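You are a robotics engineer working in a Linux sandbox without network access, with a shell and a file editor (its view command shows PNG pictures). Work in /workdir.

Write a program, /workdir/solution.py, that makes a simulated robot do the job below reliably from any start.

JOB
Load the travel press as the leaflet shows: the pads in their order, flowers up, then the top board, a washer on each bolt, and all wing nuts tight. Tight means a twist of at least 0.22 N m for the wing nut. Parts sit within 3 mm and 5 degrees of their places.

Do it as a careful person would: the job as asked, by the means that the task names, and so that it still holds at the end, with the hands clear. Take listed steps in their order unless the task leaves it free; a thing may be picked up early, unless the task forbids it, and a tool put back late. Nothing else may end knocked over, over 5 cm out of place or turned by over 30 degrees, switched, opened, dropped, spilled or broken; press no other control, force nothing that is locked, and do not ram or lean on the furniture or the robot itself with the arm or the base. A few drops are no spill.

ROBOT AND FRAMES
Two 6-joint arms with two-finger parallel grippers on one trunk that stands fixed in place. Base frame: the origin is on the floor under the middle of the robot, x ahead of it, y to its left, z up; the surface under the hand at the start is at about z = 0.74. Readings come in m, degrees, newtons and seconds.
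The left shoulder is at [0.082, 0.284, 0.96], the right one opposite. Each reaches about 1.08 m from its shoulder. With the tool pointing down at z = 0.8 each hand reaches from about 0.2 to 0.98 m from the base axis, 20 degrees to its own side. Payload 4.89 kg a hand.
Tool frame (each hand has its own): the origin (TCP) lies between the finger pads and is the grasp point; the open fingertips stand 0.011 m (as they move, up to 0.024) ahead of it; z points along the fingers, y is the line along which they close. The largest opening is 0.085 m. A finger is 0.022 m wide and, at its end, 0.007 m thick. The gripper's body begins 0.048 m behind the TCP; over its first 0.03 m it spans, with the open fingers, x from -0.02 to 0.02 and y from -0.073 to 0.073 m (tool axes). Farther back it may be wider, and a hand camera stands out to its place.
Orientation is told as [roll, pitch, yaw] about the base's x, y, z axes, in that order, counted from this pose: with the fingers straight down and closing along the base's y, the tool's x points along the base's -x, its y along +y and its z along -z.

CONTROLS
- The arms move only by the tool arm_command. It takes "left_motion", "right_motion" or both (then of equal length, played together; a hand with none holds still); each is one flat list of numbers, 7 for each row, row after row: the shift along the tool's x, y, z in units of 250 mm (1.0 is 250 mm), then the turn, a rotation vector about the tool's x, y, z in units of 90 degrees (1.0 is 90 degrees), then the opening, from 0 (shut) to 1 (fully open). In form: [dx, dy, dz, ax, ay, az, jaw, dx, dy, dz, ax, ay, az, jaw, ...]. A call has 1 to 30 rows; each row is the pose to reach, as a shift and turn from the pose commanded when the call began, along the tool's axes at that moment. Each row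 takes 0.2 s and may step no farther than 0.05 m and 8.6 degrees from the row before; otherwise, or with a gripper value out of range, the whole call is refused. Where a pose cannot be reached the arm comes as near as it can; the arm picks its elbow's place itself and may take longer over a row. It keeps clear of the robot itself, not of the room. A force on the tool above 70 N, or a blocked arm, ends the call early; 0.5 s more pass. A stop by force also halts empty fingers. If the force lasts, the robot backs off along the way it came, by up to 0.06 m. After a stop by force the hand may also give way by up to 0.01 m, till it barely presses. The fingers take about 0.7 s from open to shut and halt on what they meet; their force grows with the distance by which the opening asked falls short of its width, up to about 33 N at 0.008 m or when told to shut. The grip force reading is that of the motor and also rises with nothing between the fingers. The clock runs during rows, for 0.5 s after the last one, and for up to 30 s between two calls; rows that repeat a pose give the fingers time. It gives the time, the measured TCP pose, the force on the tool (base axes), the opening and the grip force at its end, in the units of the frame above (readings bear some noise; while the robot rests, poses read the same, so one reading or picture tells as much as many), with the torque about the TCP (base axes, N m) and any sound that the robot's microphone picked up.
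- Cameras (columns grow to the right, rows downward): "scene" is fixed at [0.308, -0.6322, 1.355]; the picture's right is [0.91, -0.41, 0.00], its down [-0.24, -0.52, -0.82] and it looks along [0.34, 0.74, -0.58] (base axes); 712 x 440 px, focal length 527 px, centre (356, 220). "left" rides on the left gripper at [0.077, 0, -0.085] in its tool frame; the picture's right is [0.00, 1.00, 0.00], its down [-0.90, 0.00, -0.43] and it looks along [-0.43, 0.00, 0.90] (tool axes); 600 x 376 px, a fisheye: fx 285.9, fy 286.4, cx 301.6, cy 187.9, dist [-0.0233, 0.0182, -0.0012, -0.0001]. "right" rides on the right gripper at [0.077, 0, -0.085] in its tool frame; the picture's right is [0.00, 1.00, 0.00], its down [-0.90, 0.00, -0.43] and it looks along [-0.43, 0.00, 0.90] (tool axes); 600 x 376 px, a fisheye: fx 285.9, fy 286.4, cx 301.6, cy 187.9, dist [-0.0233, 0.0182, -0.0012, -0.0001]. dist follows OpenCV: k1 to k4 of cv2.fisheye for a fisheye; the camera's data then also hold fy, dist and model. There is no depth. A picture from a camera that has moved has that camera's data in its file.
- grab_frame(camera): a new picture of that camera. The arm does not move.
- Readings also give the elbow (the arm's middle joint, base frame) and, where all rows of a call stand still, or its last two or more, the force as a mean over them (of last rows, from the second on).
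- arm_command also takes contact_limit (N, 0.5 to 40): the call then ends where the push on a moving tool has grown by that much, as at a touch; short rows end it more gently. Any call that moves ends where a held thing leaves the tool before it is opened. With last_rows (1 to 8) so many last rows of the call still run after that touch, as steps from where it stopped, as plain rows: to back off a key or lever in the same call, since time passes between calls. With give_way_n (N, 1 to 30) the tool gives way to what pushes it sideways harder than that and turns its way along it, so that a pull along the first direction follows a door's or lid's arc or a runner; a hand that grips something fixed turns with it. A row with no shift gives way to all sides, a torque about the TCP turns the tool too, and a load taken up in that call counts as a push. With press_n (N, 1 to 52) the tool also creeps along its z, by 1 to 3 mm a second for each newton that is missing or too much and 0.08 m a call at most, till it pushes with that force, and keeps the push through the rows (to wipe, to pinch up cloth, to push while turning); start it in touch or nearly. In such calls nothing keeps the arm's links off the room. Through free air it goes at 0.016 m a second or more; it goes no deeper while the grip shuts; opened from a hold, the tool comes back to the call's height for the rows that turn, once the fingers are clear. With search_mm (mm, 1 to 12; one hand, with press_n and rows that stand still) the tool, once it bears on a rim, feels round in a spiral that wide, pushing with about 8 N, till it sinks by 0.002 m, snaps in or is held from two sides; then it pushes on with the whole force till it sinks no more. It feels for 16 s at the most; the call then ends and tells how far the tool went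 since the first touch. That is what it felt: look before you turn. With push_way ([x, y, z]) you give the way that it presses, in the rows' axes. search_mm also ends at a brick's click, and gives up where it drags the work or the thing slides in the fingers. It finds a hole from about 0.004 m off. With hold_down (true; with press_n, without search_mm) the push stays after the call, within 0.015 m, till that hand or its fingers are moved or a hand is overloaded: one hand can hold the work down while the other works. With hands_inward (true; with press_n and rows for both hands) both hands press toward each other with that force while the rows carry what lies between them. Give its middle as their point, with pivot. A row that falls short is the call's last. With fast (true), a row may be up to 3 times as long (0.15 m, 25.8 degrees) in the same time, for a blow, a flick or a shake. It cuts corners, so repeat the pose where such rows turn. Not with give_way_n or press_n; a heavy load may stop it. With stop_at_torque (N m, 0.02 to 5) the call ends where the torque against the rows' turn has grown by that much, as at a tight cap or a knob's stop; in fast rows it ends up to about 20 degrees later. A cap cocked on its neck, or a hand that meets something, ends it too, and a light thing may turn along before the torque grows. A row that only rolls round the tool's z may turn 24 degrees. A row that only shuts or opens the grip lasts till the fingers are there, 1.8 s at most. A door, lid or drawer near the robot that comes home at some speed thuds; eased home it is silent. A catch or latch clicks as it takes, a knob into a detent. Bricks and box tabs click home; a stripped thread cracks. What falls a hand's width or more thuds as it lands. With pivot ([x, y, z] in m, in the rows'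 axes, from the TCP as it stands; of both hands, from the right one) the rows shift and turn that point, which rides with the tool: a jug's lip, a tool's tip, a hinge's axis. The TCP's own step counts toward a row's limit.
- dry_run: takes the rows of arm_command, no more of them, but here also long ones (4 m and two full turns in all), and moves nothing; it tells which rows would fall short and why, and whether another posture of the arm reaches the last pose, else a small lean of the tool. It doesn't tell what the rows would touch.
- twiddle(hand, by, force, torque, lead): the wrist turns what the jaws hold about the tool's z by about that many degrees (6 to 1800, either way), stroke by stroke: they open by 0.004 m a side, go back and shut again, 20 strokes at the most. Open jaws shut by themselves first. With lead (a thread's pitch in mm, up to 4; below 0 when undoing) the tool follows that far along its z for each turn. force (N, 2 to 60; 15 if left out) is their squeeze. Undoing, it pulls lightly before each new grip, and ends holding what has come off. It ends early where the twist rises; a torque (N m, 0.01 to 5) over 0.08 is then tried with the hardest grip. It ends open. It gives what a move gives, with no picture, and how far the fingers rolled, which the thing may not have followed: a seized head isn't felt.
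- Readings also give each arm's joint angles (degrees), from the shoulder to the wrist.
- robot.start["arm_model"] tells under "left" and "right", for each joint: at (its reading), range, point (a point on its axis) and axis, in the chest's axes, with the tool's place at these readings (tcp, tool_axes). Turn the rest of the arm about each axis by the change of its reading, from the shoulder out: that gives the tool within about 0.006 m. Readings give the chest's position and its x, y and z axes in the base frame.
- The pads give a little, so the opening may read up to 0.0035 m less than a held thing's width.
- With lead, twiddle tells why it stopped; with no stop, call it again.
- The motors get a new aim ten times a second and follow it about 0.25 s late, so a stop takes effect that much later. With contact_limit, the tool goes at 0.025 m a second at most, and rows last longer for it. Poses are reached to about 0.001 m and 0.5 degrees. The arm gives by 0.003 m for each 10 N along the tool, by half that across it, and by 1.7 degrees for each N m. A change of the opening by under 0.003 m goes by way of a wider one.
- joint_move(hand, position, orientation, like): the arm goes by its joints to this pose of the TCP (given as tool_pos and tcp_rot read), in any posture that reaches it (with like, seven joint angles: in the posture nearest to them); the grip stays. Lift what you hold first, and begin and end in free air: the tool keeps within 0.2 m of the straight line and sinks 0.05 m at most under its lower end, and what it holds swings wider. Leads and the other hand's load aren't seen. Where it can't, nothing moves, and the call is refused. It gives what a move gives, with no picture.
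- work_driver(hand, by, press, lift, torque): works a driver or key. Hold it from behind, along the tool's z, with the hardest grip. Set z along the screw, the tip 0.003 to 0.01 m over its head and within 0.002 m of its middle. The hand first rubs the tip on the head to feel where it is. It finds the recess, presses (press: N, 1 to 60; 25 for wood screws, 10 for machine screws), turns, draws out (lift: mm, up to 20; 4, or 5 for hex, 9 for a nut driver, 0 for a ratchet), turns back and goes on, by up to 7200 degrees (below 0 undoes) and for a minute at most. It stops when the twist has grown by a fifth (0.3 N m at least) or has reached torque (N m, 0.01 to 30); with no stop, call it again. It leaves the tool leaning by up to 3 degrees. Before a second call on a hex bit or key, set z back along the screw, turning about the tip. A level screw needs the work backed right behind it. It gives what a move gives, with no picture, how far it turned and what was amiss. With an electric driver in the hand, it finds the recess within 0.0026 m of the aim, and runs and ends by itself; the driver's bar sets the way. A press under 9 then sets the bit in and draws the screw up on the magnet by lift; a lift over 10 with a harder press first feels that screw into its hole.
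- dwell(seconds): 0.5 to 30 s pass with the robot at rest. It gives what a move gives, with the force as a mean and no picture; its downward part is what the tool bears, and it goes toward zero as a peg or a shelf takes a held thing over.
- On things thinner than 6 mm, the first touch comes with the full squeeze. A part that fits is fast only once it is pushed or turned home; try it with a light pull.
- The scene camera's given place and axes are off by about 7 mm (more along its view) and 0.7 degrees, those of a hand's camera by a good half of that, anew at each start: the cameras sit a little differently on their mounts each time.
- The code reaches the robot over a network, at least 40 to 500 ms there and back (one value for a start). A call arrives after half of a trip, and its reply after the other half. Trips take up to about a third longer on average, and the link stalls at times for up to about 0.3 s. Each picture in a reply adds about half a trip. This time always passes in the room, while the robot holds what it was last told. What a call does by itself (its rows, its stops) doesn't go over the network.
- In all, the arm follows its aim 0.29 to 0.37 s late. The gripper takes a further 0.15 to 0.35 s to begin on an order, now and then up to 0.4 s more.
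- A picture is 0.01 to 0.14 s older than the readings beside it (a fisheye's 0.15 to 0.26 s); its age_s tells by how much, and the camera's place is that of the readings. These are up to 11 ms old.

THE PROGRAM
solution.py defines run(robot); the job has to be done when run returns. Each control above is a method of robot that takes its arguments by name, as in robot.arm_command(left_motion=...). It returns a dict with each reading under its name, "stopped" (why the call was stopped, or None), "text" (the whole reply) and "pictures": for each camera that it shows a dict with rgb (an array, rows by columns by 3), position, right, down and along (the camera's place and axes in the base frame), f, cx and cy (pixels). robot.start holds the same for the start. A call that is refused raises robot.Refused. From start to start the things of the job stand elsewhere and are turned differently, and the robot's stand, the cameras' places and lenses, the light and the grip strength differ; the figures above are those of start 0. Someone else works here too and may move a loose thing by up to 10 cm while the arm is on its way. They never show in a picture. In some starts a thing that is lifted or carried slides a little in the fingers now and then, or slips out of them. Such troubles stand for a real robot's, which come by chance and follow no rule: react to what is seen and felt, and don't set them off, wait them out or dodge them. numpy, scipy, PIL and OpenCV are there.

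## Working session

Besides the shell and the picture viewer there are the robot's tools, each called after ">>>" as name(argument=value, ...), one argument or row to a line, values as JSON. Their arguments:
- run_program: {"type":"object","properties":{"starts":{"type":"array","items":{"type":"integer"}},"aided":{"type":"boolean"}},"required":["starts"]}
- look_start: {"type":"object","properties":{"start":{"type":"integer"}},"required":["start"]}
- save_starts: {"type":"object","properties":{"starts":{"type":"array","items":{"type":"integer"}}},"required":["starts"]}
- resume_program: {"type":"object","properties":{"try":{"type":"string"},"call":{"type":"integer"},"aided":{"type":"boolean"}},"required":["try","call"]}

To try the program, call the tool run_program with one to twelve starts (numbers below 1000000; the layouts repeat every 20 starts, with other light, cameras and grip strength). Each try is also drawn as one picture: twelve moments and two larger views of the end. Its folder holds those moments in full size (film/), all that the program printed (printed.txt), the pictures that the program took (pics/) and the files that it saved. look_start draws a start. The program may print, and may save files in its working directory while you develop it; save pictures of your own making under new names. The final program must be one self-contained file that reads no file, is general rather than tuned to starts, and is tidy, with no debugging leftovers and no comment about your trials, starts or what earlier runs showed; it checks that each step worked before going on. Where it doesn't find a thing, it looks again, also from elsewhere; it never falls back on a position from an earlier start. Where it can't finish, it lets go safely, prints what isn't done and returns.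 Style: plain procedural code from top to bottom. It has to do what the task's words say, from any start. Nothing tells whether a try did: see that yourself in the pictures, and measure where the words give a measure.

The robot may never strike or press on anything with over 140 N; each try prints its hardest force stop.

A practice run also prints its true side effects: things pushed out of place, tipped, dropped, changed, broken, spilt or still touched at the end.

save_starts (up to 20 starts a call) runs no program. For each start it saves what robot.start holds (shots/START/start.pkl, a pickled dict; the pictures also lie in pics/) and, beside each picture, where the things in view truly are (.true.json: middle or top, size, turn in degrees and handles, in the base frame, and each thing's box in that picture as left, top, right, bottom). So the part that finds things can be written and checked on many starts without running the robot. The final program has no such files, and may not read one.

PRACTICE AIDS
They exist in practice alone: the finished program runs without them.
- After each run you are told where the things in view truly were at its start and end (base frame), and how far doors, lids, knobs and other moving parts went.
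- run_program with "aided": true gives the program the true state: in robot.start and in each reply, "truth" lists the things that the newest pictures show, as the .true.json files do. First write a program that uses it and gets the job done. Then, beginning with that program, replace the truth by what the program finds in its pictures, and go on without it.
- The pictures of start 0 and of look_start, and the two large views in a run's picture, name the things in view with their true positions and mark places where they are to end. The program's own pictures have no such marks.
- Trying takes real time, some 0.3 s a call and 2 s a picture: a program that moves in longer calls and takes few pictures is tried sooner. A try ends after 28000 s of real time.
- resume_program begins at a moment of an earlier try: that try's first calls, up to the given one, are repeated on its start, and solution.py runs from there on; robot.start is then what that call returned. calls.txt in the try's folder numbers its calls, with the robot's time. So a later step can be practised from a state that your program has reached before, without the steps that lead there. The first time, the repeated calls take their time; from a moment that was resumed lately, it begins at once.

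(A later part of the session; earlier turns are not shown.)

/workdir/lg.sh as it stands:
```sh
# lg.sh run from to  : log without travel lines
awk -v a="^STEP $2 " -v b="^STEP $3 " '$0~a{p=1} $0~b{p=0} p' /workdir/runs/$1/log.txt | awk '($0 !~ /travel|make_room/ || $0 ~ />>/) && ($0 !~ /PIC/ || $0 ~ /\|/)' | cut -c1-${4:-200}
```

>>> run_program(
  starts=[0,1,3,4,5,9,12,13,15,17,18,19],
  aided=true,
)

```text
start 0: the program crashed; ended at 797 s after 476 calls; force stops 0; side effects: none; picture: runs/016_start0/film.png
truly, at the start (base frame, m): green blotting pad middle [0.727, 0.3, 0.775], turned -87.0 degrees; yellow blotting pad middle [0.57, 0.455, 0.775], turned -94.0 degrees; pink blotting pad middle [0.727, 0.455, 0.775], turned -88.0 degrees; blue blotting pad middle [0.57, 0.3, 0.775], turned -92.0 degrees; white blotting pad middle [0.727, -0.215, 0.775], turned -86.0 degrees; travel press top middle [0.72, -0.055, 0.765], turned -90.0 degrees; washer middle [0.598, -0.02, 0.758], turned -90.0 degrees; washer middle [0.598, -0.086, 0.758], turned -90.0 degrees; washer middle [0.598, -0.152, 0.758], turned -90.0 degrees; washer middle [0.598, -0.218, 0.758], turned -90.0 degrees; wing nut middle [0.519, 0.16, 0.759], turned 35.0 degrees; wing nut middle [0.667, -0.298, 0.759], turned 136.0 degrees; wing nut middle [0.483, -0.082, 0.75], turned -114.0 degrees; wing nut middle [0.503, 0.031, 0.759], turned -100.0 degrees; travel press work board middle [0.652, 0.12, 0.756], turned -90.0 degrees; travel press base middle [0.652, 0.12, 0.777], turned -90.0 degrees
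truly, at the end (base frame, m): travel press top middle [0.651, 0.121, 0.799], turned -90.0 degrees; washer middle [0.596, 0.067, 0.794], turned -90.0 degrees; washer middle [0.598, 0.174, 0.794], turned -91.0 degrees; washer middle [0.705, 0.066, 0.794], turned -91.0 degrees; washer middle [0.706, 0.173, 0.794], turned -91.0 degrees; wing nut middle [0.519, 0.16, 0.759], turned 35.0 degrees; wing nut middle [0.667, -0.298, 0.759], turned 136.0 degrees; wing nut middle [0.483, -0.082, 0.75], turned -114.0 degrees; wing nut middle [0.503, 0.031, 0.759], turned -100.0 degrees; flower t-shirt middle [0.994, -0.359, 0.772], its own corners (two of the hem, then the upper outer ends) [[1.073, -0.355, 0.741], [1.001, -0.363, 0.741], [0.945, -0.261, 0.741], [1.049, -0.436, 0.741]], the middle of its top edge [0.91, -0.336, 0.745], 21% lying open
lay_washer (1, -1) - the fingers missed the part
Traceback (most recent call last):
  File "solution.py", line 1617, in run
    reason = attempt(*step)
  File "solution.py", line 1686, in attempt
    return _attempt(step, *a, **k)
  File "solution.py", line 1591, in attempt
    step(*arguments)
    ~~~~^^^^^^^^^^^^
  File "solution.py", line 1486, in start_nut
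    hand, within = take_nut()
                   ~~~~~~~~^^
  File "solution.py", line 1476, in take_nut
    for hand in hands_for(nut[0]) * (tilt_of(nut[1]) < 8):
                ~~~~~~~~~~~~~~~~~~^~~~~~~~~~~~~~~~~~~~~~~
TypeError: can't multiply sequence by non-int of type 'numpy.bool'

start 1: the program crashed; ended at 686 s after 417 calls; force stops 0; side effects: none; picture: runs/016_start1/film.png
truly, at the start (base frame, m): green blotting pad middle [0.677, 0.3, 0.775], turned -87.0 degrees; yellow blotting pad middle [0.52, 0.455, 0.775], turned -94.0 degrees; pink blotting pad middle [0.677, 0.455, 0.775], turned -88.0 degrees; blue blotting pad middle [0.52, 0.3, 0.775], turned -92.0 degrees; white blotting pad middle [0.677, -0.215, 0.775], turned -86.0 degrees; travel press top middle [0.67, -0.055, 0.765], turned -90.0 degrees; washer middle [0.548, -0.02, 0.758], turned -90.0 degrees; washer middle [0.548, -0.086, 0.758], turned -90.0 degrees; washer middle [0.548, -0.152, 0.758], turned -90.0 degrees; washer middle [0.548, -0.218, 0.758], turned -90.0 degrees; wing nut middle [0.406, -0.214, 0.75], turned -68.0 degrees; wing nut middle [0.49, -0.198, 0.759], turned -39.0 degrees; wing nut middle [0.443, 0.09, 0.759], turned -22.0 degrees; wing nut middle [0.574, -0.28, 0.759], turned 83.0 degrees; travel press base middle [0.602, 0.12, 0.777], turned -90.0 degrees; travel press work board middle [0.602, 0.12, 0.756], turned -90.0 degrees
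truly, at the end (base frame, m): white blotting pad middle [0.602, 0.122, 0.781], turned -90.0 degrees; travel press top middle [0.602, 0.12, 0.799], turned -90.0 degrees; washer middle [0.548, 0.066, 0.794], turned -90.0 degrees; washer middle [0.548, 0.174, 0.794], turned -90.0 degrees; washer middle [0.656, 0.066, 0.794], turned -91.0 degrees; washer middle [0.656, 0.174, 0.794], turned -89.0 degrees; wing nut middle [0.406, -0.214, 0.75], turned -68.0 degrees; wing nut middle [0.49, -0.198, 0.759], turned -39.0 degrees; wing nut middle [0.443, 0.09, 0.759], turned -22.0 degrees; wing nut middle [0.574, -0.28, 0.759], turned 83.0 degrees; flower t-shirt middle [0.944, -0.359, 0.772], its own corners (two of the hem, then the upper outer ends) [[1.023, -0.355, 0.741], [0.951, -0.363, 0.741], [0.895, -0.261, 0.741], [0.999, -0.436, 0.741]], the middle of its top edge [0.86, -0.336, 0.745], 21% lying open
Traceback (most recent call last):
  File "solution.py", line 1617, in run
    reason = attempt(*step)
  File "solution.py", line 1686, in attempt
    return _attempt(step, *a, **k)
  File "solution.py", line 1591, in attempt
    step(*arguments)
    ~~~~^^^^^^^^^^^^
  File "solution.py", line 1486, in start_nut
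    hand, within = take_nut()
                   ~~~~~~~~^^
  File "solution.py", line 1476, in take_nut
    for hand in hands_for(nut[0]) * (tilt_of(nut[1]) < 8):
                ~~~~~~~~~~~~~~~~~~^~~~~~~~~~~~~~~~~~~~~~~
TypeError: can't multiply sequence by non-int of type 'numpy.bool'

start 3: the program crashed; ended at 701 s after 415 calls; force stops 0; side effects: none; picture: runs/016_start3/film.png
truly, at the start (base frame, m): green blotting pad middle [0.677, 0.2, 0.775], turned -87.0 degrees; yellow blotting pad middle [0.52, 0.355, 0.775], turned -94.0 degrees; pink blotting pad middle [0.677, 0.355, 0.775], turned -88.0 degrees; blue blotting pad middle [0.52, 0.2, 0.775], turned -92.0 degrees; white blotting pad middle [0.677, -0.315, 0.775], turned -86.0 degrees; travel press top middle [0.67, -0.155, 0.765], turned -90.0 degrees; washer middle [0.548, -0.12, 0.758], turned -90.0 degrees; washer middle [0.548, -0.186, 0.758], turned -90.0 degrees; washer middle [0.548, -0.252, 0.758], turned -90.0 degrees; washer middle [0.548, -0.318, 0.758], turned -90.0 degrees; wing nut middle [0.617, -0.248, 0.759], turned -176.0 degrees; wing nut middle [0.478, -0.32, 0.759], turned -113.0 degrees; wing nut middle [0.542, -0.072, 0.759], turned 0.0 degrees; wing nut middle [0.477, -0.073, 0.759], turned -120.0 degrees; travel press base middle [0.602, 0.02, 0.777], turned -90.0 degrees; travel press work board middle [0.602, 0.02, 0.756], turned -90.0 degrees
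truly, at the end (base frame, m): green blotting pad middle [0.602, 0.022, 0.766], turned -89.0 degrees; yellow blotting pad middle [0.602, 0.018, 0.77], turned -90.0 degrees; pink blotting pad middle [0.603, 0.02, 0.774], turned -90.0 degrees; blue blotting pad middle [0.602, 0.022, 0.778], turned -90.0 degrees; white blotting pad middle [0.602, 0.021, 0.781], turned -90.0 degrees; travel press top middle [0.602, 0.019, 0.799], turned -90.0 degrees; washer middle [0.656, -0.034, 0.794], turned -90.0 degrees; washer middle [0.656, 0.074, 0.794], turned -90.0 degrees; washer middle [0.548, -0.034, 0.794], turned -90.0 degrees; washer middle [0.548, 0.074, 0.794], turned -91.0 degrees; wing nut middle [0.478, -0.32, 0.759], turned -113.0 degrees; wing nut middle [0.542, -0.072, 0.759], turned 0.0 degrees; wing nut middle [0.477, -0.073, 0.759], turned -120.0 degrees; travel press base middle [0.602, 0.02, 0.777], turned -90.0 degrees
Traceback (most recent call last):
  File "solution.py", line 1617, in run
    reason = attempt(*step)
  File "solution.py", line 1686, in attempt
    return _attempt(step, *a, **k)
  File "solution.py", line 1591, in attempt
    step(*arguments)
    ~~~~^^^^^^^^^^^^
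  File "solution.py", line 1486, in start_nut
    hand, within = take_nut()
                   ~~~~~~~~^^
  File "solution.py", line 1476, in take_nut
    for hand in hands_for(nut[0]) * (tilt_of(nut[1]) < 8):
                ~~~~~~~~~~~~~~~~~~^~~~~~~~~~~~~~~~~~~~~~~
TypeError: can't multiply sequence by non-int of type 'numpy.bool'

start 4: the program crashed; ended at 707 s after 415 calls; force stops 0; side effects: none; picture: runs/016_start4/film.png
truly, at the start (base frame, m): green blotting pad middle [0.677, 0.35, 0.775], turned -87.0 degrees; yellow blotting pad middle [0.52, 0.505, 0.775], turned -94.0 degrees; pink blotting pad middle [0.677, 0.505, 0.775], turned -88.0 degrees; blue blotting pad middle [0.52, 0.35, 0.775], turned -92.0 degrees; white blotting pad middle [0.677, -0.165, 0.775], turned -86.0 degrees; travel press top middle [0.67, -0.005, 0.765], turned -90.0 degrees; washer middle [0.548, 0.03, 0.758], turned -90.0 degrees; washer middle [0.548, -0.036, 0.758], turned -90.0 degrees; washer middle [0.548, -0.102, 0.758], turned -90.0 degrees; washer middle [0.548, -0.168, 0.758], turned -90.0 degrees; wing nut middle [0.431, -0.061, 0.75], turned -63.0 degrees; wing nut middle [0.413, 0.09, 0.75], turned 105.0 degrees; wing nut middle [0.496, 0.049, 0.759], turned 115.0 degrees; wing nut middle [0.489, -0.028, 0.759], turned 132.0 degrees; travel press work board middle [0.602, 0.17, 0.756], turned -90.0 degrees; travel press base middle [0.602, 0.17, 0.777], turned -90.0 degrees
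truly, at the end (base frame, m): green blotting pad middle [0.602, 0.171, 0.766], turned -90.0 degrees; yellow blotting pad middle [0.602, 0.168, 0.77], turned -90.0 degrees; pink blotting pad middle [0.602, 0.168, 0.774], turned -90.0 degrees; white blotting pad middle [0.602, 0.172, 0.781], turned -90.0 degrees; travel press top middle [0.602, 0.171, 0.799], turned -90.0 degrees; washer middle [0.656, 0.225, 0.794], turned -89.0 degrees; washer middle [0.548, 0.116, 0.794], turned -90.0 degrees; washer middle [0.656, 0.116, 0.794], turned -90.0 degrees; washer middle [0.548, 0.225, 0.794], turned -92.0 degrees; wing nut middle [0.431, -0.061, 0.75], turned -63.0 degrees; wing nut middle [0.413, 0.09, 0.75], turned 105.0 degrees; wing nut middle [0.496, 0.049, 0.759], turned 115.0 degrees; wing nut middle [0.489, -0.028, 0.759], turned 132.0 degrees; travel press base middle [0.602, 0.17, 0.777], turned -90.0 degrees; travel press work board middle [0.602, 0.17, 0.756], turned -90.0 degrees
Traceback (most recent call last):
  File "solution.py", line 1617, in run
    reason = attempt(*step)
  File "solution.py", line 1686, in attempt
    return _attempt(step, *a, **k)
  File "solution.py", line 1591, in attempt
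    step(*arguments)
    ~~~~^^^^^^^^^^^^
  File "solution.py", line 1486, in start_nut
    hand, within = take_nut()
                   ~~~~~~~~^^
  File "solution.py", line 1476, in take_nut
    for hand in hands_for(nut[0]) * (tilt_of(nut[1]) < 8):
                ~~~~~~~~~~~~~~~~~~^~~~~~~~~~~~~~~~~~~~~~~
TypeError: can't multiply sequence by non-int of type 'numpy.bool'

start 5: the program crashed; ended at 626 s after 413 calls; force stops 0; side effects: none; picture: runs/016_start5/film.png
truly, at the start (base frame, m): green blotting pad middle [0.577, 0.2, 0.775], turned -87.0 degrees; yellow blotting pad middle [0.42, 0.355, 0.775], turned -94.0 degrees; pink blotting pad middle [0.577, 0.355, 0.775], turned -88.0 degrees; blue blotting pad middle [0.42, 0.2, 0.775], turned -92.0 degrees; white blotting pad middle [0.577, -0.315, 0.775], turned -86.0 degrees; travel press top middle [0.57, -0.155, 0.765], turned -90.0 degrees; washer middle [0.448, -0.12, 0.758], turned -90.0 degrees; washer middle [0.448, -0.186, 0.758], turned -90.0 degrees; washer middle [0.448, -0.252, 0.758], turned -90.0 degrees; washer middle [0.448, -0.318, 0.758], turned -90.0 degrees; wing nut middle [0.4, -0.399, 0.759], turned 20.0 degrees; wing nut middle [0.372, -0.259, 0.759], turned -103.0 degrees; wing nut middle [0.619, -0.417, 0.75], turned 164.0 degrees; wing nut middle [0.312, 0.01, 0.75], turned -97.0 degrees; travel press work board middle [0.502, 0.02, 0.756], turned -90.0 degrees; travel press base middle [0.502, 0.02, 0.777], turned -90.0 degrees
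truly, at the end (base frame, m): pink blotting pad middle [0.502, 0.02, 0.774], turned -91.0 degrees; white blotting pad middle [0.502, 0.023, 0.781], turned -90.0 degrees; travel press top middle [0.501, 0.02, 0.799], turned -90.0 degrees; washer middle [0.447, -0.033, 0.794], turned -90.0 degrees; washer middle [0.556, 0.075, 0.794], turned -89.0 degrees; washer middle [0.555, -0.033, 0.794], turned -90.0 degrees; washer middle [0.448, 0.075, 0.794], turned -90.0 degrees; wing nut middle [0.4, -0.399, 0.759], turned 20.0 degrees; wing nut middle [0.372, -0.259, 0.759], turned -103.0 degrees; wing nut middle [0.619, -0.417, 0.75], turned 164.0 degrees; wing nut middle [0.312, 0.01, 0.75], turned -97.0 degrees; flower t-shirt middle [0.844, -0.459, 0.772], its own corners (two of the hem, then the upper outer ends) [[0.923, -0.455, 0.741], [0.851, -0.463, 0.741], [0.795, -0.36, 0.741], [0.899, -0.536, 0.741]], the middle of its top edge [0.76, -0.436, 0.745], 21% lying open
Traceback (most recent call last):
  File "solution.py", line 1617, in run
    reason = attempt(*step)
  File "solution.py", line 1686, in attempt
    return _attempt(step, *a, **k)
  File "solution.py", line 1591, in attempt
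    step(*arguments)
    ~~~~^^^^^^^^^^^^
  File "solution.py", line 1486, in start_nut
    hand, within = take_nut()
                   ~~~~~~~~^^
  File "solution.py", line 1476, in take_nut
    for hand in hands_for(nut[0]) * (tilt_of(nut[1]) < 8):
                ~~~~~~~~~~~~~~~~~~^~~~~~~~~~~~~~~~~~~~~~~
TypeError: can't multiply sequence by non-int of type 'numpy.bool'

start 9: the program crashed; ended at 777 s after 459 calls; force stops 0; side effects: none; picture: runs/016_start9/film.png
truly, at the start (base frame, m): green blotting pad middle [0.627, 0.3, 0.775], turned -87.0 degrees; yellow blotting pad middle [0.47, 0.455, 0.775], turned -94.0 degrees; pink blotting pad middle [0.627, 0.455, 0.775], turned -88.0 degrees; blue blotting pad middle [0.47, 0.3, 0.775], turned -92.0 degrees; white blotting pad middle [0.627, -0.215, 0.775], turned -86.0 degrees; travel press top middle [0.62, -0.055, 0.765], turned -90.0 degrees; washer middle [0.498, -0.02, 0.758], turned -90.0 degrees; washer middle [0.498, -0.086, 0.758], turned -90.0 degrees; washer middle [0.498, -0.152, 0.758], turned -90.0 degrees; washer middle [0.498, -0.218, 0.758], turned -90.0 degrees; wing nut middle [0.441, 0.207, 0.759], turned -72.0 degrees; wing nut middle [0.639, -0.319, 0.747], turned -39.0 degrees; wing nut middle [0.442, -0.189, 0.759], turned -49.0 degrees; wing nut middle [0.443, -0.316, 0.75], turned 3.0 degrees; flower t-shirt middle [0.894, -0.359, 0.772], its own corners (two of the hem, then the upper outer ends) [[0.973, -0.355, 0.741], [0.901, -0.363, 0.741], [0.845, -0.261, 0.741], [0.949, -0.436, 0.741]], the middle of its top edge [0.81, -0.336, 0.745], 21% lying open; travel press work board middle [0.552, 0.12, 0.756], turned -90.0 degrees
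truly, at the end (base frame, m): green blotting pad middle [0.552, 0.133, 0.766], turned -90.0 degrees; yellow blotting pad middle [0.552, 0.129, 0.77], turned -90.0 degrees; pink blotting pad middle [0.552, 0.131, 0.774], turned -90.0 degrees; blue blotting pad middle [0.552, 0.133, 0.778], turned -90.0 degrees; travel press top middle [0.553, 0.131, 0.799], turned -90.0 degrees; washer middle [0.499, 0.077, 0.794], turned -89.0 degrees; washer middle [0.605, 0.185, 0.794], turned -89.0 degrees; washer middle [0.606, 0.078, 0.794], turned -94.0 degrees; washer middle [0.498, 0.185, 0.794], turned -90.0 degrees; wing nut middle [0.441, 0.218, 0.759], turned -72.0 degrees; wing nut middle [0.639, -0.319, 0.747], turned -39.0 degrees; wing nut middle [0.442, -0.178, 0.759], turned -49.0 degrees; wing nut middle [0.443, -0.316, 0.75], turned 3.0 degrees; travel press base middle [0.552, 0.131, 0.777], turned -90.0 degrees; travel press work board middle [0.552, 0.131, 0.756], turned -90.0 degrees; travel press leaflet middle [0.833, 0.025, 0.873], turned -89.0 degrees
lay_pad green - the fingers missed the part
lay_pad blue - the fingers missed the part
Traceback (most recent call last):
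  File "solution.py", line 1617, in run
    reason = attempt(*step)
  File "solution.py", line 1686, in attempt
    return _attempt(step, *a, **k)
  File "solution.py", line 1591, in attempt
    step(*arguments)
    ~~~~^^^^^^^^^^^^
  File "solution.py", line 1486, in start_nut
    hand, within = take_nut()
                   ~~~~~~~~^^
  File "solution.py", line 1476, in take_nut
    for hand in hands_for(nut[0]) * (tilt_of(nut[1]) < 8):
                ~~~~~~~~~~~~~~~~~~^~~~~~~~~~~~~~~~~~~~~~~
TypeError: can't multiply sequence by non-int of type 'numpy.bool'

start 12: the program crashed; ended at 639 s after 422 calls; force stops 0; side effects: none; picture: runs/016_start12/film.png
truly, at the start (base frame, m): green blotting pad middle [0.577, 0.3, 0.775], turned -87.0 degrees; yellow blotting pad middle [0.42, 0.455, 0.775], turned -94.0 degrees; pink blotting pad middle [0.577, 0.455, 0.775], turned -88.0 degrees; blue blotting pad middle [0.42, 0.3, 0.775], turned -92.0 degrees; white blotting pad middle [0.577, -0.215, 0.775], turned -86.0 degrees; travel press top middle [0.57, -0.055, 0.765], turned -90.0 degrees; washer middle [0.448, -0.02, 0.758], turned -90.0 degrees; washer middle [0.448, -0.086, 0.758], turned -90.0 degrees; washer middle [0.448, -0.152, 0.758], turned -90.0 degrees; washer middle [0.448, -0.218, 0.758], turned -90.0 degrees; wing nut middle [0.344, 0.022, 0.759], turned 158.0 degrees; wing nut middle [0.343, 0.107, 0.759], turned -109.0 degrees; wing nut middle [0.534, -0.325, 0.747], turned -3.0 degrees; wing nut middle [0.502, -0.238, 0.759], turned -110.0 degrees; travel press work board middle [0.502, 0.12, 0.756], turned -90.0 degrees; travel press base middle [0.502, 0.12, 0.777], turned -90.0 degrees
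truly, at the end (base frame, m): white blotting pad middle [0.502, 0.122, 0.781], turned -90.0 degrees; travel press top middle [0.502, 0.12, 0.799], turned -90.0 degrees; washer middle [0.556, 0.066, 0.794], turned -90.0 degrees; washer middle [0.448, 0.174, 0.794], turned -90.0 degrees; washer middle [0.448, 0.066, 0.794], turned -89.0 degrees; washer middle [0.555, 0.174, 0.794], turned -90.0 degrees; wing nut middle [0.344, 0.022, 0.759], turned 158.0 degrees; wing nut middle [0.343, 0.107, 0.759], turned -109.0 degrees; wing nut middle [0.534, -0.325, 0.747], turned -3.0 degrees; wing nut middle [0.502, -0.238, 0.759], turned -110.0 degrees; travel press base middle [0.502, 0.12, 0.777], turned -90.0 degrees; travel press work board middle [0.502, 0.12, 0.756], turned -90.0 degrees
Traceback (most recent call last):
  File "solution.py", line 1617, in run
    reason = attempt(*step)
  File "solution.py", line 1686, in attempt
    return _attempt(step, *a, **k)
  File "solution.py", line 1591, in attempt
    step(*arguments)
    ~~~~^^^^^^^^^^^^
  File "solution.py", line 1486, in start_nut
    hand, within = take_nut()
                   ~~~~~~~~^^
  File "solution.py", line 1476, in take_nut
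    for hand in hands_for(nut[0]) * (tilt_of(nut[1]) < 8):
                ~~~~~~~~~~~~~~~~~~^~~~~~~~~~~~~~~~~~~~~~~
TypeError: can't multiply sequence by non-int of type 'numpy.bool'

start 13: the program ran to its end; ended at 658 s after 328 calls; force stops 0; side effects: none; picture: runs/016_start13/film.png
truly, at the start (base frame, m): green blotting pad middle [0.62, 0.267, 0.775], turned -42.0 degrees; yellow blotting pad middle [0.4, 0.265, 0.775], turned -49.0 degrees; pink blotting pad middle [0.511, 0.376, 0.775], turned -43.0 degrees; blue blotting pad middle [0.509, 0.156, 0.775], turned -47.0 degrees; white blotting pad middle [0.984, -0.098, 0.775], turned -41.0 degrees; travel press top middle [0.866, 0.011, 0.765], turned -45.0 degrees; washer middle [0.755, -0.051, 0.758], turned -45.0 degrees; washer middle [0.802, -0.098, 0.758], turned -45.0 degrees; washer middle [0.849, -0.144, 0.758], turned -45.0 degrees; washer middle [0.895, -0.191, 0.758], turned -45.0 degrees; wing nut middle [0.895, -0.303, 0.759], turned -52.0 degrees; wing nut middle [1.012, -0.212, 0.75], turned 45.0 degrees; wing nut middle [0.74, -0.213, 0.747], turned -71.0 degrees; wing nut middle [0.931, -0.228, 0.759], turned 144.0 degrees; travel press leaflet middle [0.83, 0.385, 0.873], turned -37.0 degrees; travel press work board middle [0.694, 0.086, 0.756], turned -45.0 degrees
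truly, at the end (base frame, m): green blotting pad middle [0.538, 0.181, 0.779], turned -107.0 degrees; yellow blotting pad middle [0.4, 0.265, 0.775], turned -49.0 degrees; pink blotting pad middle [0.511, 0.376, 0.775], turned -43.0 degrees; blue blotting pad middle [0.506, 0.133, 0.775], turned -48.0 degrees; white blotting pad middle [0.984, -0.098, 0.775], turned -41.0 degrees; travel press top middle [0.866, 0.011, 0.765], turned -45.0 degrees; washer middle [0.755, -0.051, 0.758], turned -45.0 degrees; washer middle [0.802, -0.098, 0.758], turned -45.0 degrees; washer middle [0.849, -0.144, 0.758], turned -45.0 degrees; washer middle [0.895, -0.191, 0.758], turned -45.0 degrees; wing nut middle [0.895, -0.303, 0.759], turned -52.0 degrees; wing nut middle [1.012, -0.212, 0.75], turned 45.0 degrees; wing nut middle [0.74, -0.213, 0.747], turned -71.0 degrees; wing nut middle [0.931, -0.228, 0.759], turned 144.0 degrees; travel press leaflet middle [0.83, 0.385, 0.873], turned -37.0 degrees
lay_pad green - the part slipped out of the fingers
lay_pad green - it is not in sight
lay_pad green - it is not in sight
lay_pad green - it is not in sight
lay_pad green - it is not in sight
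lay_pad green - it is not in sight
Not done (it is not in sight): the green pad, the yellow pad, the pink pad, the blue pad, the white pad, the top board, washer 1, washer 2, washer 3, washer 4, nut 1, nut 2, nut 3, nut 4, tightening nut 1, tightening nut 2, tightening nut 3, tightening nut 4

start 15: the program crashed; ended at 656 s after 438 calls; force stops 0; side effects: none; picture: runs/016_start15/film.png
truly, at the start (base frame, m): green blotting pad middle [0.577, 0.3, 0.775], turned -87.0 degrees; yellow blotting pad middle [0.42, 0.455, 0.775], turned -94.0 degrees; pink blotting pad middle [0.577, 0.455, 0.775], turned -88.0 degrees; blue blotting pad middle [0.42, 0.3, 0.775], turned -92.0 degrees; white blotting pad middle [0.577, -0.215, 0.775], turned -86.0 degrees; travel press top middle [0.57, -0.055, 0.765], turned -90.0 degrees; washer middle [0.448, -0.02, 0.758], turned -90.0 degrees; washer middle [0.448, -0.086, 0.758], turned -90.0 degrees; washer middle [0.448, -0.152, 0.758], turned -90.0 degrees; washer middle [0.448, -0.218, 0.758], turned -90.0 degrees; wing nut middle [0.332, -0.117, 0.75], turned 106.0 degrees; wing nut middle [0.311, 0.158, 0.75], turned 111.0 degrees; wing nut middle [0.677, -0.009, 0.75], turned 80.0 degrees; wing nut middle [0.382, 0.04, 0.759], turned 22.0 degrees; travel press base middle [0.502, 0.12, 0.777], turned -90.0 degrees; travel press leaflet middle [0.812, 0.258, 0.873], turned -91.0 degrees
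truly, at the end (base frame, m): yellow blotting pad middle [0.503, 0.124, 0.77], turned -90.0 degrees; pink blotting pad middle [0.503, 0.124, 0.774], turned -90.0 degrees; white blotting pad middle [0.504, 0.128, 0.781], turned -90.0 degrees; travel press top middle [0.504, 0.127, 0.799], turned -90.0 degrees; washer middle [0.449, 0.072, 0.794], turned -90.0 degrees; washer middle [0.449, 0.18, 0.794], turned -90.0 degrees; washer middle [0.557, 0.073, 0.794], turned -89.0 degrees; washer middle [0.556, 0.181, 0.794], turned -90.0 degrees; wing nut middle [0.332, -0.117, 0.75], turned 106.0 degrees; wing nut middle [0.311, 0.158, 0.75], turned 111.0 degrees; wing nut middle [0.383, 0.046, 0.759], turned 22.0 degrees; travel press base middle [0.503, 0.126, 0.777], turned -90.0 degrees; travel press work board middle [0.503, 0.127, 0.756], turned -90.0 degrees
lay_pad green - the fingers missed the part
Traceback (most recent call last):
  File "solution.py", line 1617, in run
    reason = attempt(*step)
  File "solution.py", line 1686, in attempt
    return _attempt(step, *a, **k)
  File "solution.py", line 1591, in attempt
    step(*arguments)
    ~~~~^^^^^^^^^^^^
  File "solution.py", line 1486, in start_nut
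    hand, within = take_nut()
                   ~~~~~~~~^^
  File "solution.py", line 1476, in take_nut
    for hand in hands_for(nut[0]) * (tilt_of(nut[1]) < 8):
                ~~~~~~~~~~~~~~~~~~^~~~~~~~~~~~~~~~~~~~~~~
TypeError: can't multiply sequence by non-int of type 'numpy.bool'

start 17: the program crashed; ended at 778 s after 413 calls; force stops 0; side effects: none; picture: runs/016_start17/film.png
truly, at the start (base frame, m): green blotting pad middle [0.627, 0.3, 0.775], turned -87.0 degrees; yellow blotting pad middle [0.47, 0.455, 0.775], turned -94.0 degrees; pink blotting pad middle [0.627, 0.455, 0.775], turned -88.0 degrees; blue blotting pad middle [0.47, 0.3, 0.775], turned -92.0 degrees; white blotting pad middle [0.627, -0.215, 0.775], turned -86.0 degrees; travel press top middle [0.62, -0.055, 0.765], turned -90.0 degrees; washer middle [0.498, -0.02, 0.758], turned -90.0 degrees; washer middle [0.498, -0.086, 0.758], turned -90.0 degrees; washer middle [0.498, -0.152, 0.758], turned -90.0 degrees; washer middle [0.498, -0.218, 0.758], turned -90.0 degrees; wing nut middle [0.358, -0.184, 0.75], turned 102.0 degrees; wing nut middle [0.483, -0.316, 0.751], turned -107.0 degrees; wing nut middle [0.434, -0.152, 0.759], turned -5.0 degrees; wing nut middle [0.553, -0.175, 0.759], turned -82.0 degrees; travel press leaflet middle [0.865, 0.229, 0.873], turned -94.0 degrees; travel press work board middle [0.552, 0.12, 0.756], turned -90.0 degrees
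truly, at the end (base frame, m): green blotting pad middle [0.552, 0.12, 0.766], turned -90.0 degrees; yellow blotting pad middle [0.552, 0.118, 0.77], turned -90.0 degrees; pink blotting pad middle [0.552, 0.122, 0.774], turned -91.0 degrees; blue blotting pad middle [0.552, 0.122, 0.778], turned -90.0 degrees; white blotting pad middle [0.552, 0.122, 0.781], turned -90.0 degrees; travel press top middle [0.553, 0.119, 0.799], turned -90.0 degrees; washer middle [0.498, 0.065, 0.794], turned -90.0 degrees; washer middle [0.498, 0.174, 0.794], turned -90.0 degrees; washer middle [0.606, 0.065, 0.794], turned -90.0 degrees; washer middle [0.606, 0.174, 0.794], turned -90.0 degrees; wing nut middle [0.358, -0.184, 0.75], turned 102.0 degrees; wing nut middle [0.483, -0.316, 0.75], turned -107.0 degrees; wing nut middle [0.434, -0.152, 0.759], turned -5.0 degrees; wing nut middle [0.553, -0.175, 0.759], turned -82.0 degrees; travel press base middle [0.552, 0.12, 0.777], turned -90.0 degrees; flower t-shirt middle [0.894, -0.359, 0.772], its own corners (two of the hem, then the upper outer ends) [[0.973, -0.355, 0.741], [0.901, -0.363, 0.741], [0.845, -0.261, 0.741], [0.949, -0.436, 0.741]], the middle of its top edge [0.81, -0.336, 0.745], 21% lying open
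Traceback (most recent call last):
  File "solution.py", line 1617, in run
    reason = attempt(*step)
  File "solution.py", line 1686, in attempt
    return _attempt(step, *a, **k)
  File "solution.py", line 1591, in attempt
    step(*arguments)
    ~~~~^^^^^^^^^^^^
  File "solution.py", line 1486, in start_nut
    hand, within = take_nut()
                   ~~~~~~~~^^
  File "solution.py", line 1476, in take_nut
    for hand in hands_for(nut[0]) * (tilt_of(nut[1]) < 8):
                ~~~~~~~~~~~~~~~~~~^~~~~~~~~~~~~~~~~~~~~~~
TypeError: can't multiply sequence by non-int of type 'numpy.bool'

start 18: the program crashed; ended at 710 s after 410 calls; force stops 0; side effects: none; picture: runs/016_start18/film.png
truly, at the start (base frame, m): green blotting pad middle [0.577, 0.15, 0.775], turned -87.0 degrees; yellow blotting pad middle [0.42, 0.305, 0.775], turned -94.0 degrees; pink blotting pad middle [0.577, 0.305, 0.775], turned -88.0 degrees; blue blotting pad middle [0.42, 0.15, 0.775], turned -92.0 degrees; white blotting pad middle [0.577, -0.365, 0.775], turned -86.0 degrees; travel press top middle [0.57, -0.205, 0.765], turned -90.0 degrees; washer middle [0.448, -0.17, 0.758], turned -90.0 degrees; washer middle [0.448, -0.236, 0.758], turned -90.0 degrees; washer middle [0.448, -0.302, 0.758], turned -90.0 degrees; washer middle [0.448, -0.368, 0.758], turned -90.0 degrees; wing nut middle [0.309, -0.343, 0.75], turned 76.0 degrees; wing nut middle [0.399, 0.005, 0.759], turned 136.0 degrees; wing nut middle [0.325, -0.149, 0.75], turned -8.0 degrees; wing nut middle [0.5, -0.463, 0.752], turned -81.0 degrees; travel press leaflet middle [0.781, 0.006, 0.873], turned -90.0 degrees; travel press work board middle [0.502, -0.03, 0.756],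 turned -90.0 degrees
truly, at the end (base frame, m): green blotting pad middle [0.502, -0.028, 0.766], turned -90.0 degrees; pink blotting pad middle [0.502, -0.031, 0.774], turned -90.0 degrees; blue blotting pad middle [0.502, -0.028, 0.778], turned -90.0 degrees; white blotting pad middle [0.502, -0.028, 0.781], turned -90.0 degrees; travel press top middle [0.502, -0.03, 0.799], turned -90.0 degrees; washer middle [0.448, -0.083, 0.794], turned -91.0 degrees; washer middle [0.449, 0.024, 0.794], turned -90.0 degrees; washer middle [0.556, -0.083, 0.794], turned -90.0 degrees; washer middle [0.557, 0.025, 0.794], turned -91.0 degrees; wing nut middle [0.309, -0.343, 0.75], turned 76.0 degrees; wing nut middle [0.399, 0.005, 0.759], turned 136.0 degrees; wing nut middle [0.325, -0.149, 0.75], turned -8.0 degrees; wing nut middle [0.5, -0.463, 0.752], turned -81.0 degrees; travel press base middle [0.502, -0.03, 0.777], turned -90.0 degrees; travel press work board middle [0.502, -0.03, 0.756], turned -90.0 degrees
Traceback (most recent call last):
  File "solution.py", line 1617, in run
    reason = attempt(*step)
  File "solution.py", line 1686, in attempt
    return _attempt(step, *a, **k)
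  File "solution.py", line 1591, in attempt
    step(*arguments)
    ~~~~^^^^^^^^^^^^
  File "solution.py", line 1486, in start_nut
    hand, within = take_nut()
                   ~~~~~~~~^^
  File "solution.py", line 1476, in take_nut
    for hand in hands_for(nut[0]) * (tilt_of(nut[1]) < 8):
                ~~~~~~~~~~~~~~~~~~^~~~~~~~~~~~~~~~~~~~~~~
TypeError: can't multiply sequence by non-int of type 'numpy.bool'

start 19: the program crashed; ended at 789 s after 422 calls; force stops 0; side effects: none; picture: runs/016_start19/film.png
truly, at the start (base frame, m): green blotting pad middle [0.677, 0.35, 0.775], turned -87.0 degrees; yellow blotting pad middle [0.52, 0.505, 0.775], turned -94.0 degrees; pink blotting pad middle [0.677, 0.505, 0.775], turned -88.0 degrees; blue blotting pad middle [0.52, 0.35, 0.775], turned -92.0 degrees; white blotting pad middle [0.677, -0.165, 0.775], turned -86.0 degrees; travel press top middle [0.67, -0.005, 0.765], turned -90.0 degrees; washer middle [0.548, 0.03, 0.758], turned -90.0 degrees; washer middle [0.548, -0.036, 0.758], turned -90.0 degrees; washer middle [0.548, -0.102, 0.758], turned -90.0 degrees; washer middle [0.548, -0.168, 0.758], turned -90.0 degrees; wing nut middle [0.417, -0.145, 0.75], turned 8.0 degrees; wing nut middle [0.456, -0.268, 0.75], turned 98.0 degrees; wing nut middle [0.671, -0.267, 0.75], turned 174.0 degrees; wing nut middle [0.593, -0.199, 0.759], turned 120.0 degrees; travel press work board middle [0.602, 0.17, 0.756], turned -90.0 degrees; travel press base middle [0.602, 0.17, 0.777], turned -90.0 degrees
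truly, at the end (base frame, m): blue blotting pad middle [0.601, 0.17, 0.778], turned -90.0 degrees; white blotting pad middle [0.602, 0.172, 0.781], turned -90.0 degrees; travel press top middle [0.602, 0.171, 0.799], turned -90.0 degrees; washer middle [0.655, 0.116, 0.794], turned -90.0 degrees; washer middle [0.548, 0.224, 0.794], turned -91.0 degrees; washer middle [0.547, 0.116, 0.794], turned -71.0 degrees; washer middle [0.656, 0.224, 0.794], turned -91.0 degrees; wing nut middle [0.417, -0.145, 0.75], turned 8.0 degrees; wing nut middle [0.456, -0.268, 0.75], turned 98.0 degrees; wing nut middle [0.671, -0.267, 0.75], turned 174.0 degrees; wing nut middle [0.593, -0.199, 0.759], turned 120.0 degrees; flower t-shirt middle [0.944, -0.309, 0.772], its own corners (two of the hem, then the upper outer ends) [[1.023, -0.305, 0.741], [0.951, -0.313, 0.741], [0.895, -0.211, 0.741], [0.999, -0.386, 0.741]], the middle of its top edge [0.86, -0.286, 0.745], 21% lying open; travel press base middle [0.602, 0.17, 0.777], turned -90.0 degrees; travel press work board middle [0.602, 0.17, 0.756], turned -90.0 degrees
Traceback (most recent call last):
  File "solution.py", line 1617, in run
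    reason = attempt(*step)
  File "solution.py", line 1686, in attempt
    return _attempt(step, *a, **k)
  File "solution.py", line 1591, in attempt
    step(*arguments)
    ~~~~^^^^^^^^^^^^
  File "solution.py", line 1486, in start_nut
    hand, within = take_nut()
                   ~~~~~~~~^^
  File "solution.py", line 1476, in take_nut
    for hand in hands_for(nut[0]) * (tilt_of(nut[1]) < 8):
                ~~~~~~~~~~~~~~~~~~^~~~~~~~~~~~~~~~~~~~~~~
TypeError: can't multiply sequence by non-int of type 'numpy.bool'
```

```bash
cd /workdir && sh lg.sh 016_start9 2 3 220 | grep -v DRY | head -40; echo; sh lg.sh 016_start15 2 3 220 | grep -v DRY | head -14; echo; sh lg.sh 016_start13 2 3 260 | grep -v DRY | head -20
```

```text
STEP 2 lay_pad ('green',) call 60
   = locate_sheet [[0.6276, 0.3001, 3.0365], 0.028]  2.0s
   = choose_hold {'hand': 'right', 'side': 90, 'roll': 1, 'turn': 0, 'slope': 45, 'tilt': 27, 'offset': -0.018, 'depth': 0.016, 'swing': 0}  0.4s
68 122.8 lay_pad/take_pad/sink r [648.8,227.5,787.1] [45.2,0.1,3.0] [-0.8,-0.8,0.2] T 0.01 o 30.3 0.0  
69 124.2 lay_pad/take_pad r [648.8,243.9,786.8] [45.1,0.1,3.0] [0.1,0.5,-0.5] T 0.02 o 30.3 0.1  
70 127.0 lay_pad/take_pad r [649.3,243.9,826.8] [62.8,-0.1,2.8] [-0.8,-0.6,0.6] T 0.0 o 8.4 0.0  | green[626,314,787]-86,29
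71 128.3 lay_pad/take_pad/grasp r [649.3,243.8,826.8] [62.8,-0.1,2.8] [-0.5,-0.5,1.1] T 0.02 o 0.0 18.9  | green[626,320,775]-86,0
72 130.3 lay_pad/take_pad/grasp/release r [649.3,243.8,826.8] [62.8,-0.1,2.8] [0.8,-0.4,0.2] T 0.0 o 9.9 0.1  
73 135.1 lay_pad/take_pad r [649.4,228.4,787.4] [45.1,-0.1,3.1] [0.1,-0.1,-0.1] T -0.02 o 29.9 0.0  
PRINT lay_pad green - the fingers missed the part
74 136.1 let_go l [460.2,518.8,998.3] [0.0,-0.1,0.0] [-0.2,0.1,-0.3] T -0.01 o 85.3 0.1  
75 137.9 let_go r [648.2,227.4,884.2] [45.0,0.0,3.1] [0.7,-0.2,0.0] T 0.0 o 29.9 0.0  
76 138.8 let_go l [460.1,518.8,998.3] [0.0,-0.1,0.0] [-0.7,-0.5,-0.3] T 0.03 o 85.3 0.0  
77 139.8 let_go r [648.3,227.5,884.4] [45.1,-0.1,3.1] [-0.8,0.5,0.2] T -0.01 o 29.9 0.1  
   = locate_sheet [[0.6266, 0.3205, 4.243], 0.028]  2.4s
   = choose_hold {'hand': 'right', 'side': 90, 'roll': 1, 'turn': 0, 'slope': 45, 'tilt': 27, 'offset': 0, 'depth': 0.016, 'swing': 0}  0.1s
86 163.3 lay_pad/take_pad/sink r [632.1,248.8,787.2] [45.0,0.0,4.4] [0.8,-0.2,-1.8] T 0.0 o 29.9 0.1  
87 164.7 lay_pad/take_pad r [631.3,261.6,787.2] [44.6,0.0,4.1] [-0.5,-7.1,2.8] T -0.05 o 30.6 2.4  | green[626,322,775]-86,0 yello[470,457,775]-94,0 pink[627,457,775]-88,0 blue[470,302,775]-92,0 white[627,-213,775]-86,0 
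88 166.9 lay_pad/take_pad r [630.3,265.6,825.3] [63.0,-0.1,4.0] [-0.2,1.5,0.3] T -0.02 o 8.9 0.2  | green[625,334,783]-85,31 yello[469,461,775]-94,0 pink[626,462,775]-88,0 blue[470,306,775]-92,0 white[628,-208,775]-86,0 
89 168.3 lay_pad/take_pad/grasp r [630.3,265.4,824.9] [63.1,-0.1,4.0] [-0.1,0.1,0.1] T -0.02 o 3.9 22.0  | green[625,335,784]-85,32
90 169.7 lay_pad/take_pad r [630.7,264.6,855.6] [63.0,0.0,4.0] [-0.1,-0.3,0.4] T -0.01 o 3.9 21.8  | green[625,334,814]-85,32
95 180.0 lay_pad/locate_press/look_near/look/picture l [554.0,182.1,913.0] [-0.2,14.1,48.7] [0.6,0.7,-0.6] T -0.01 o 85.3 0.0  | green[552,0,840]-89,34
   = see_press True [0.552, 0.1265, 0.2161] 0.4s
97 183.0 lay_pad r [552.8,69.7,884.7] [60.0,0.0,0.1] [-0.1,-0.4,-0.4] T 0.03 o 3.9 22.4  | green[552,137,841]-89,34
hold share 0.8409090909090909
   = measure_hold True [-0.0004, 0.0056, -0.7534] 1.2s
100 186.7 lay_pad r [552.4,58.8,890.1] [60.2,-0.4,-0.3] [-0.2,0.3,-0.2] T -0.01 o 3.9 22.4  | green[552,127,846]-90,34
101 187.9 lay_pad/picture r [552.6,58.9,890.4] [60.2,-0.4,-0.3] [-0.4,-0.3,0.1] T -0.02 o 3.9 22.3  | green[552,127,847]-90,34
102 PIC s020_left_lay_pad.pkl | green[553,127,847]-90,34
hold share 0.924812030075188
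   = measure_hold True [-0.0008, 0.0053, -0.3975] 0.7s
103 189.9 lay_pad r [552.6,58.9,890.4] [60.2,-0.4,-0.3] [0.0,0.2,0.3] T 0.02 o 3.9 21.7  | green[553,127,847]-90,33
104 192.9 lay_pad r [553.3,59.2,840.7] [60.2,-0.4,-0.3] [-0.5,-0.8,0.0] T 0.03 o 3.9 21.7  | green[553,128,799]-90,32
105 194.3 lay_pad r [552.4,62.9,838.7] [60.2,-0.4,-0.4] [-0.4,0.1,-0.6] T 0.0 o 3.9 22.0  | green[552,133,798]-90,31
106 196.7 lay_pad r [553.2,59.0,798.9] [45.0,-0.1,-0.1] [0.7,0.3,0.2] T 0.04 o 18.1 0.1  | green[552,129,773]-90,7
107 198.6 lay_pad r [553.0,38.4,798.8] [45.0,-0.1,-0.1] [-0.1,0.3,0.6] T -0.03 o 18.1 0.1  | green[552,128,766]-90,0
108 200.1 lay_pad r [555.1,-21.2,880.3] [45.1,-0.1,-0.2] [-0.3,0.9,0.0] T -0.04 o 18.1 0.0  
   = see_press True [0.5524, 0.1263, 0.3066] 0.4s
pad off green [-0.      0.0016 -0.3952] 0.7847222222222222
114 211.8  l [578.9,78.8,897.4] [0.1,14.1,-59.9] [-0.5,-0.1,-0.5] T -0.01 o 85.3 0.0  

STEP 2 lay_pad ('green',) call 60
   = locate_sheet [[0.577, 0.3001, 2.986], 0.028]  2.2s
   = choose_hold {'hand': 'right', 'side': 90, 'roll': 1, 'turn': 0, 'slope': 45, 'tilt': 27, 'offset': -0.018, 'depth': 0.016, 'swing': 0}  0.4s
68 111.0 lay_pad/take_pad/sink r [598.4,227.8,787.5] [45.0,0.3,3.0] [0.2,0.2,-0.1] T 0.02 o 29.9 0.0  
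69 112.3 lay_pad/take_pad r [597.5,243.6,786.8] [44.9,0.3,3.0] [-0.1,0.2,-0.8] T -0.01 o 29.9 0.1  
70 115.0 lay_pad/take_pad r [596.5,245.3,824.8] [62.9,-0.2,3.0] [-0.3,1.0,-0.5] T 0.02 o 8.3 0.0  | green[576,314,786]-86,28
71 116.3 lay_pad/take_pad/grasp r [596.5,245.2,824.9] [62.9,-0.2,3.0] [0.1,0.7,0.4] T -0.01 o 0.2 24.4  | green[576,320,775]-86,0
72 117.6 lay_pad/take_pad/grasp/release r [596.5,245.3,824.9] [62.9,-0.2,3.0] [-1.2,-1.0,0.2] T -0.02 o 10.0 0.0  
73 122.3 lay_pad/take_pad r [598.5,228.6,786.7] [44.8,0.1,2.9] [-0.7,0.1,-0.5] T -0.04 o 29.9 0.1  
PRINT lay_pad green - the fingers missed the part
74 123.2 let_go l [460.2,521.2,997.9] [-0.1,0.2,0.0] [-0.3,-0.2,0.1] T 0.0 o 85.4 0.0  
75 124.9 let_go r [598.4,227.9,883.6] [44.8,0.1,2.9] [-0.3,0.1,-0.1] T 0.02 o 29.9 0.0  
76 125.8 let_go l [460.2,521.3,997.9] [-0.1,0.2,0.0] [0.2,0.6,-1.0] T 0.04 o 85.4 0.0  
77 126.7 let_go r [598.3,228.0,883.7] [44.8,0.1,2.9] [-0.1,0.1,-0.6] T 0.0 o 29.9 0.0  

STEP 2 lay_pad ('green',) call 60
   = locate_sheet [[0.6201, 0.2664, 47.937], 0.028]  1.9s
   = choose_hold {'hand': 'left', 'side': 90, 'roll': -1, 'turn': 180, 'slope': 45, 'tilt': 27, 'offset': 0, 'depth': 0.016, 'swing': 0}  6.2s
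67 143.4 lay_pad/take_pad/sink l [674.1,217.1,787.5] [-45.2,0.1,-132.0] [-0.5,0.3,0.5] T 0.01 o 30.3 0.0  
68 145.0 lay_pad/take_pad l [662.2,228.4,787.6] [-45.2,0.1,-132.1] [-0.7,-0.1,-0.5] T 0.02 o 30.3 0.1  
69 148.2 lay_pad/take_pad l [661.8,228.5,825.5] [-62.9,0.1,-132.2] [0.5,-0.6,-0.6] T 0.0 o 8.8 0.1  | green[610,275,787]-42,28
70 149.8 lay_pad/take_pad/grasp l [661.6,228.6,824.7] [-62.9,0.1,-132.2] [0.3,-0.1,-1.5] T -0.01 o 4.0 32.3  | green[609,276,788]-42,27
71 151.3 lay_pad/take_pad l [661.9,229.3,856.3] [-62.9,0.1,-132.2] [-0.2,0.2,-0.5] T 0.0 o 4.0 32.9  | green[609,277,820]-42,27
73 158.6 lay_pad/travel l [562.3,219.1,890.5] [-57.6,-2.6,43.8] [-0.1,1.1,-0.7] T -0.06 o 0.1 28.9 >> stopped in row 30 (left hand): the held thing left the tool; the commanded pose is now the measured one | green[538,181,779]-107,180 blue[506,133,775]-48,0
PRINT lay_pad green - the part slipped out of the fingers
74 159.8 let_go l [562.2,219.2,890.5] [-57.4,-2.7,43.8] [0.1,-0.1,0.1] T -0.02 o 0.1 29.3  
75 161.0 let_go r [460.0,-519.8,999.5] [0.2,0.1,0.1] [-1.0,-0.2,0.5] T 0.02 o 85.3 0.1  
76 162.2 let_go l [562.1,219.1,890.5] [-57.4,-2.7,43.8] [-0.8,0.1,0.1] T 0.01 o 0.1 28.6  
77 163.4 let_go r [460.0,-519.8,999.5] [0.2,0.1,0.1] [-0.6,0.3,-0.1] T -0.01 o 85.3 0.0  
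PRINT lay_pad green - it is not in sight
123 256.6 let_go l [669.2,248.1,897.3] [0.0,14.9,-20.1] [0.8,-0.3,-1.1] T -0.02 o 85.1 0.1  
124 257.8 let_go r [912.0,-188.1,1008.8] [-0.1,15.0,125.1] [0.2,0.1,0.0] T 0.02 o 85.3 0.0  
125 259.0 let_go l [669.2,248.1,897.3] [0.0,14.9,-20.1] [0.1,0.9,-0.5] T -0.01 o 85.1 0.0  
126 260.1 let_go r [912.0,-188.1,1008.8] [-0.1,15.0,125.1] [0.3,-0.1,0.6] T -0.01 o 85.3 0.0  
PRINT lay_pad green - it is not in sight
```

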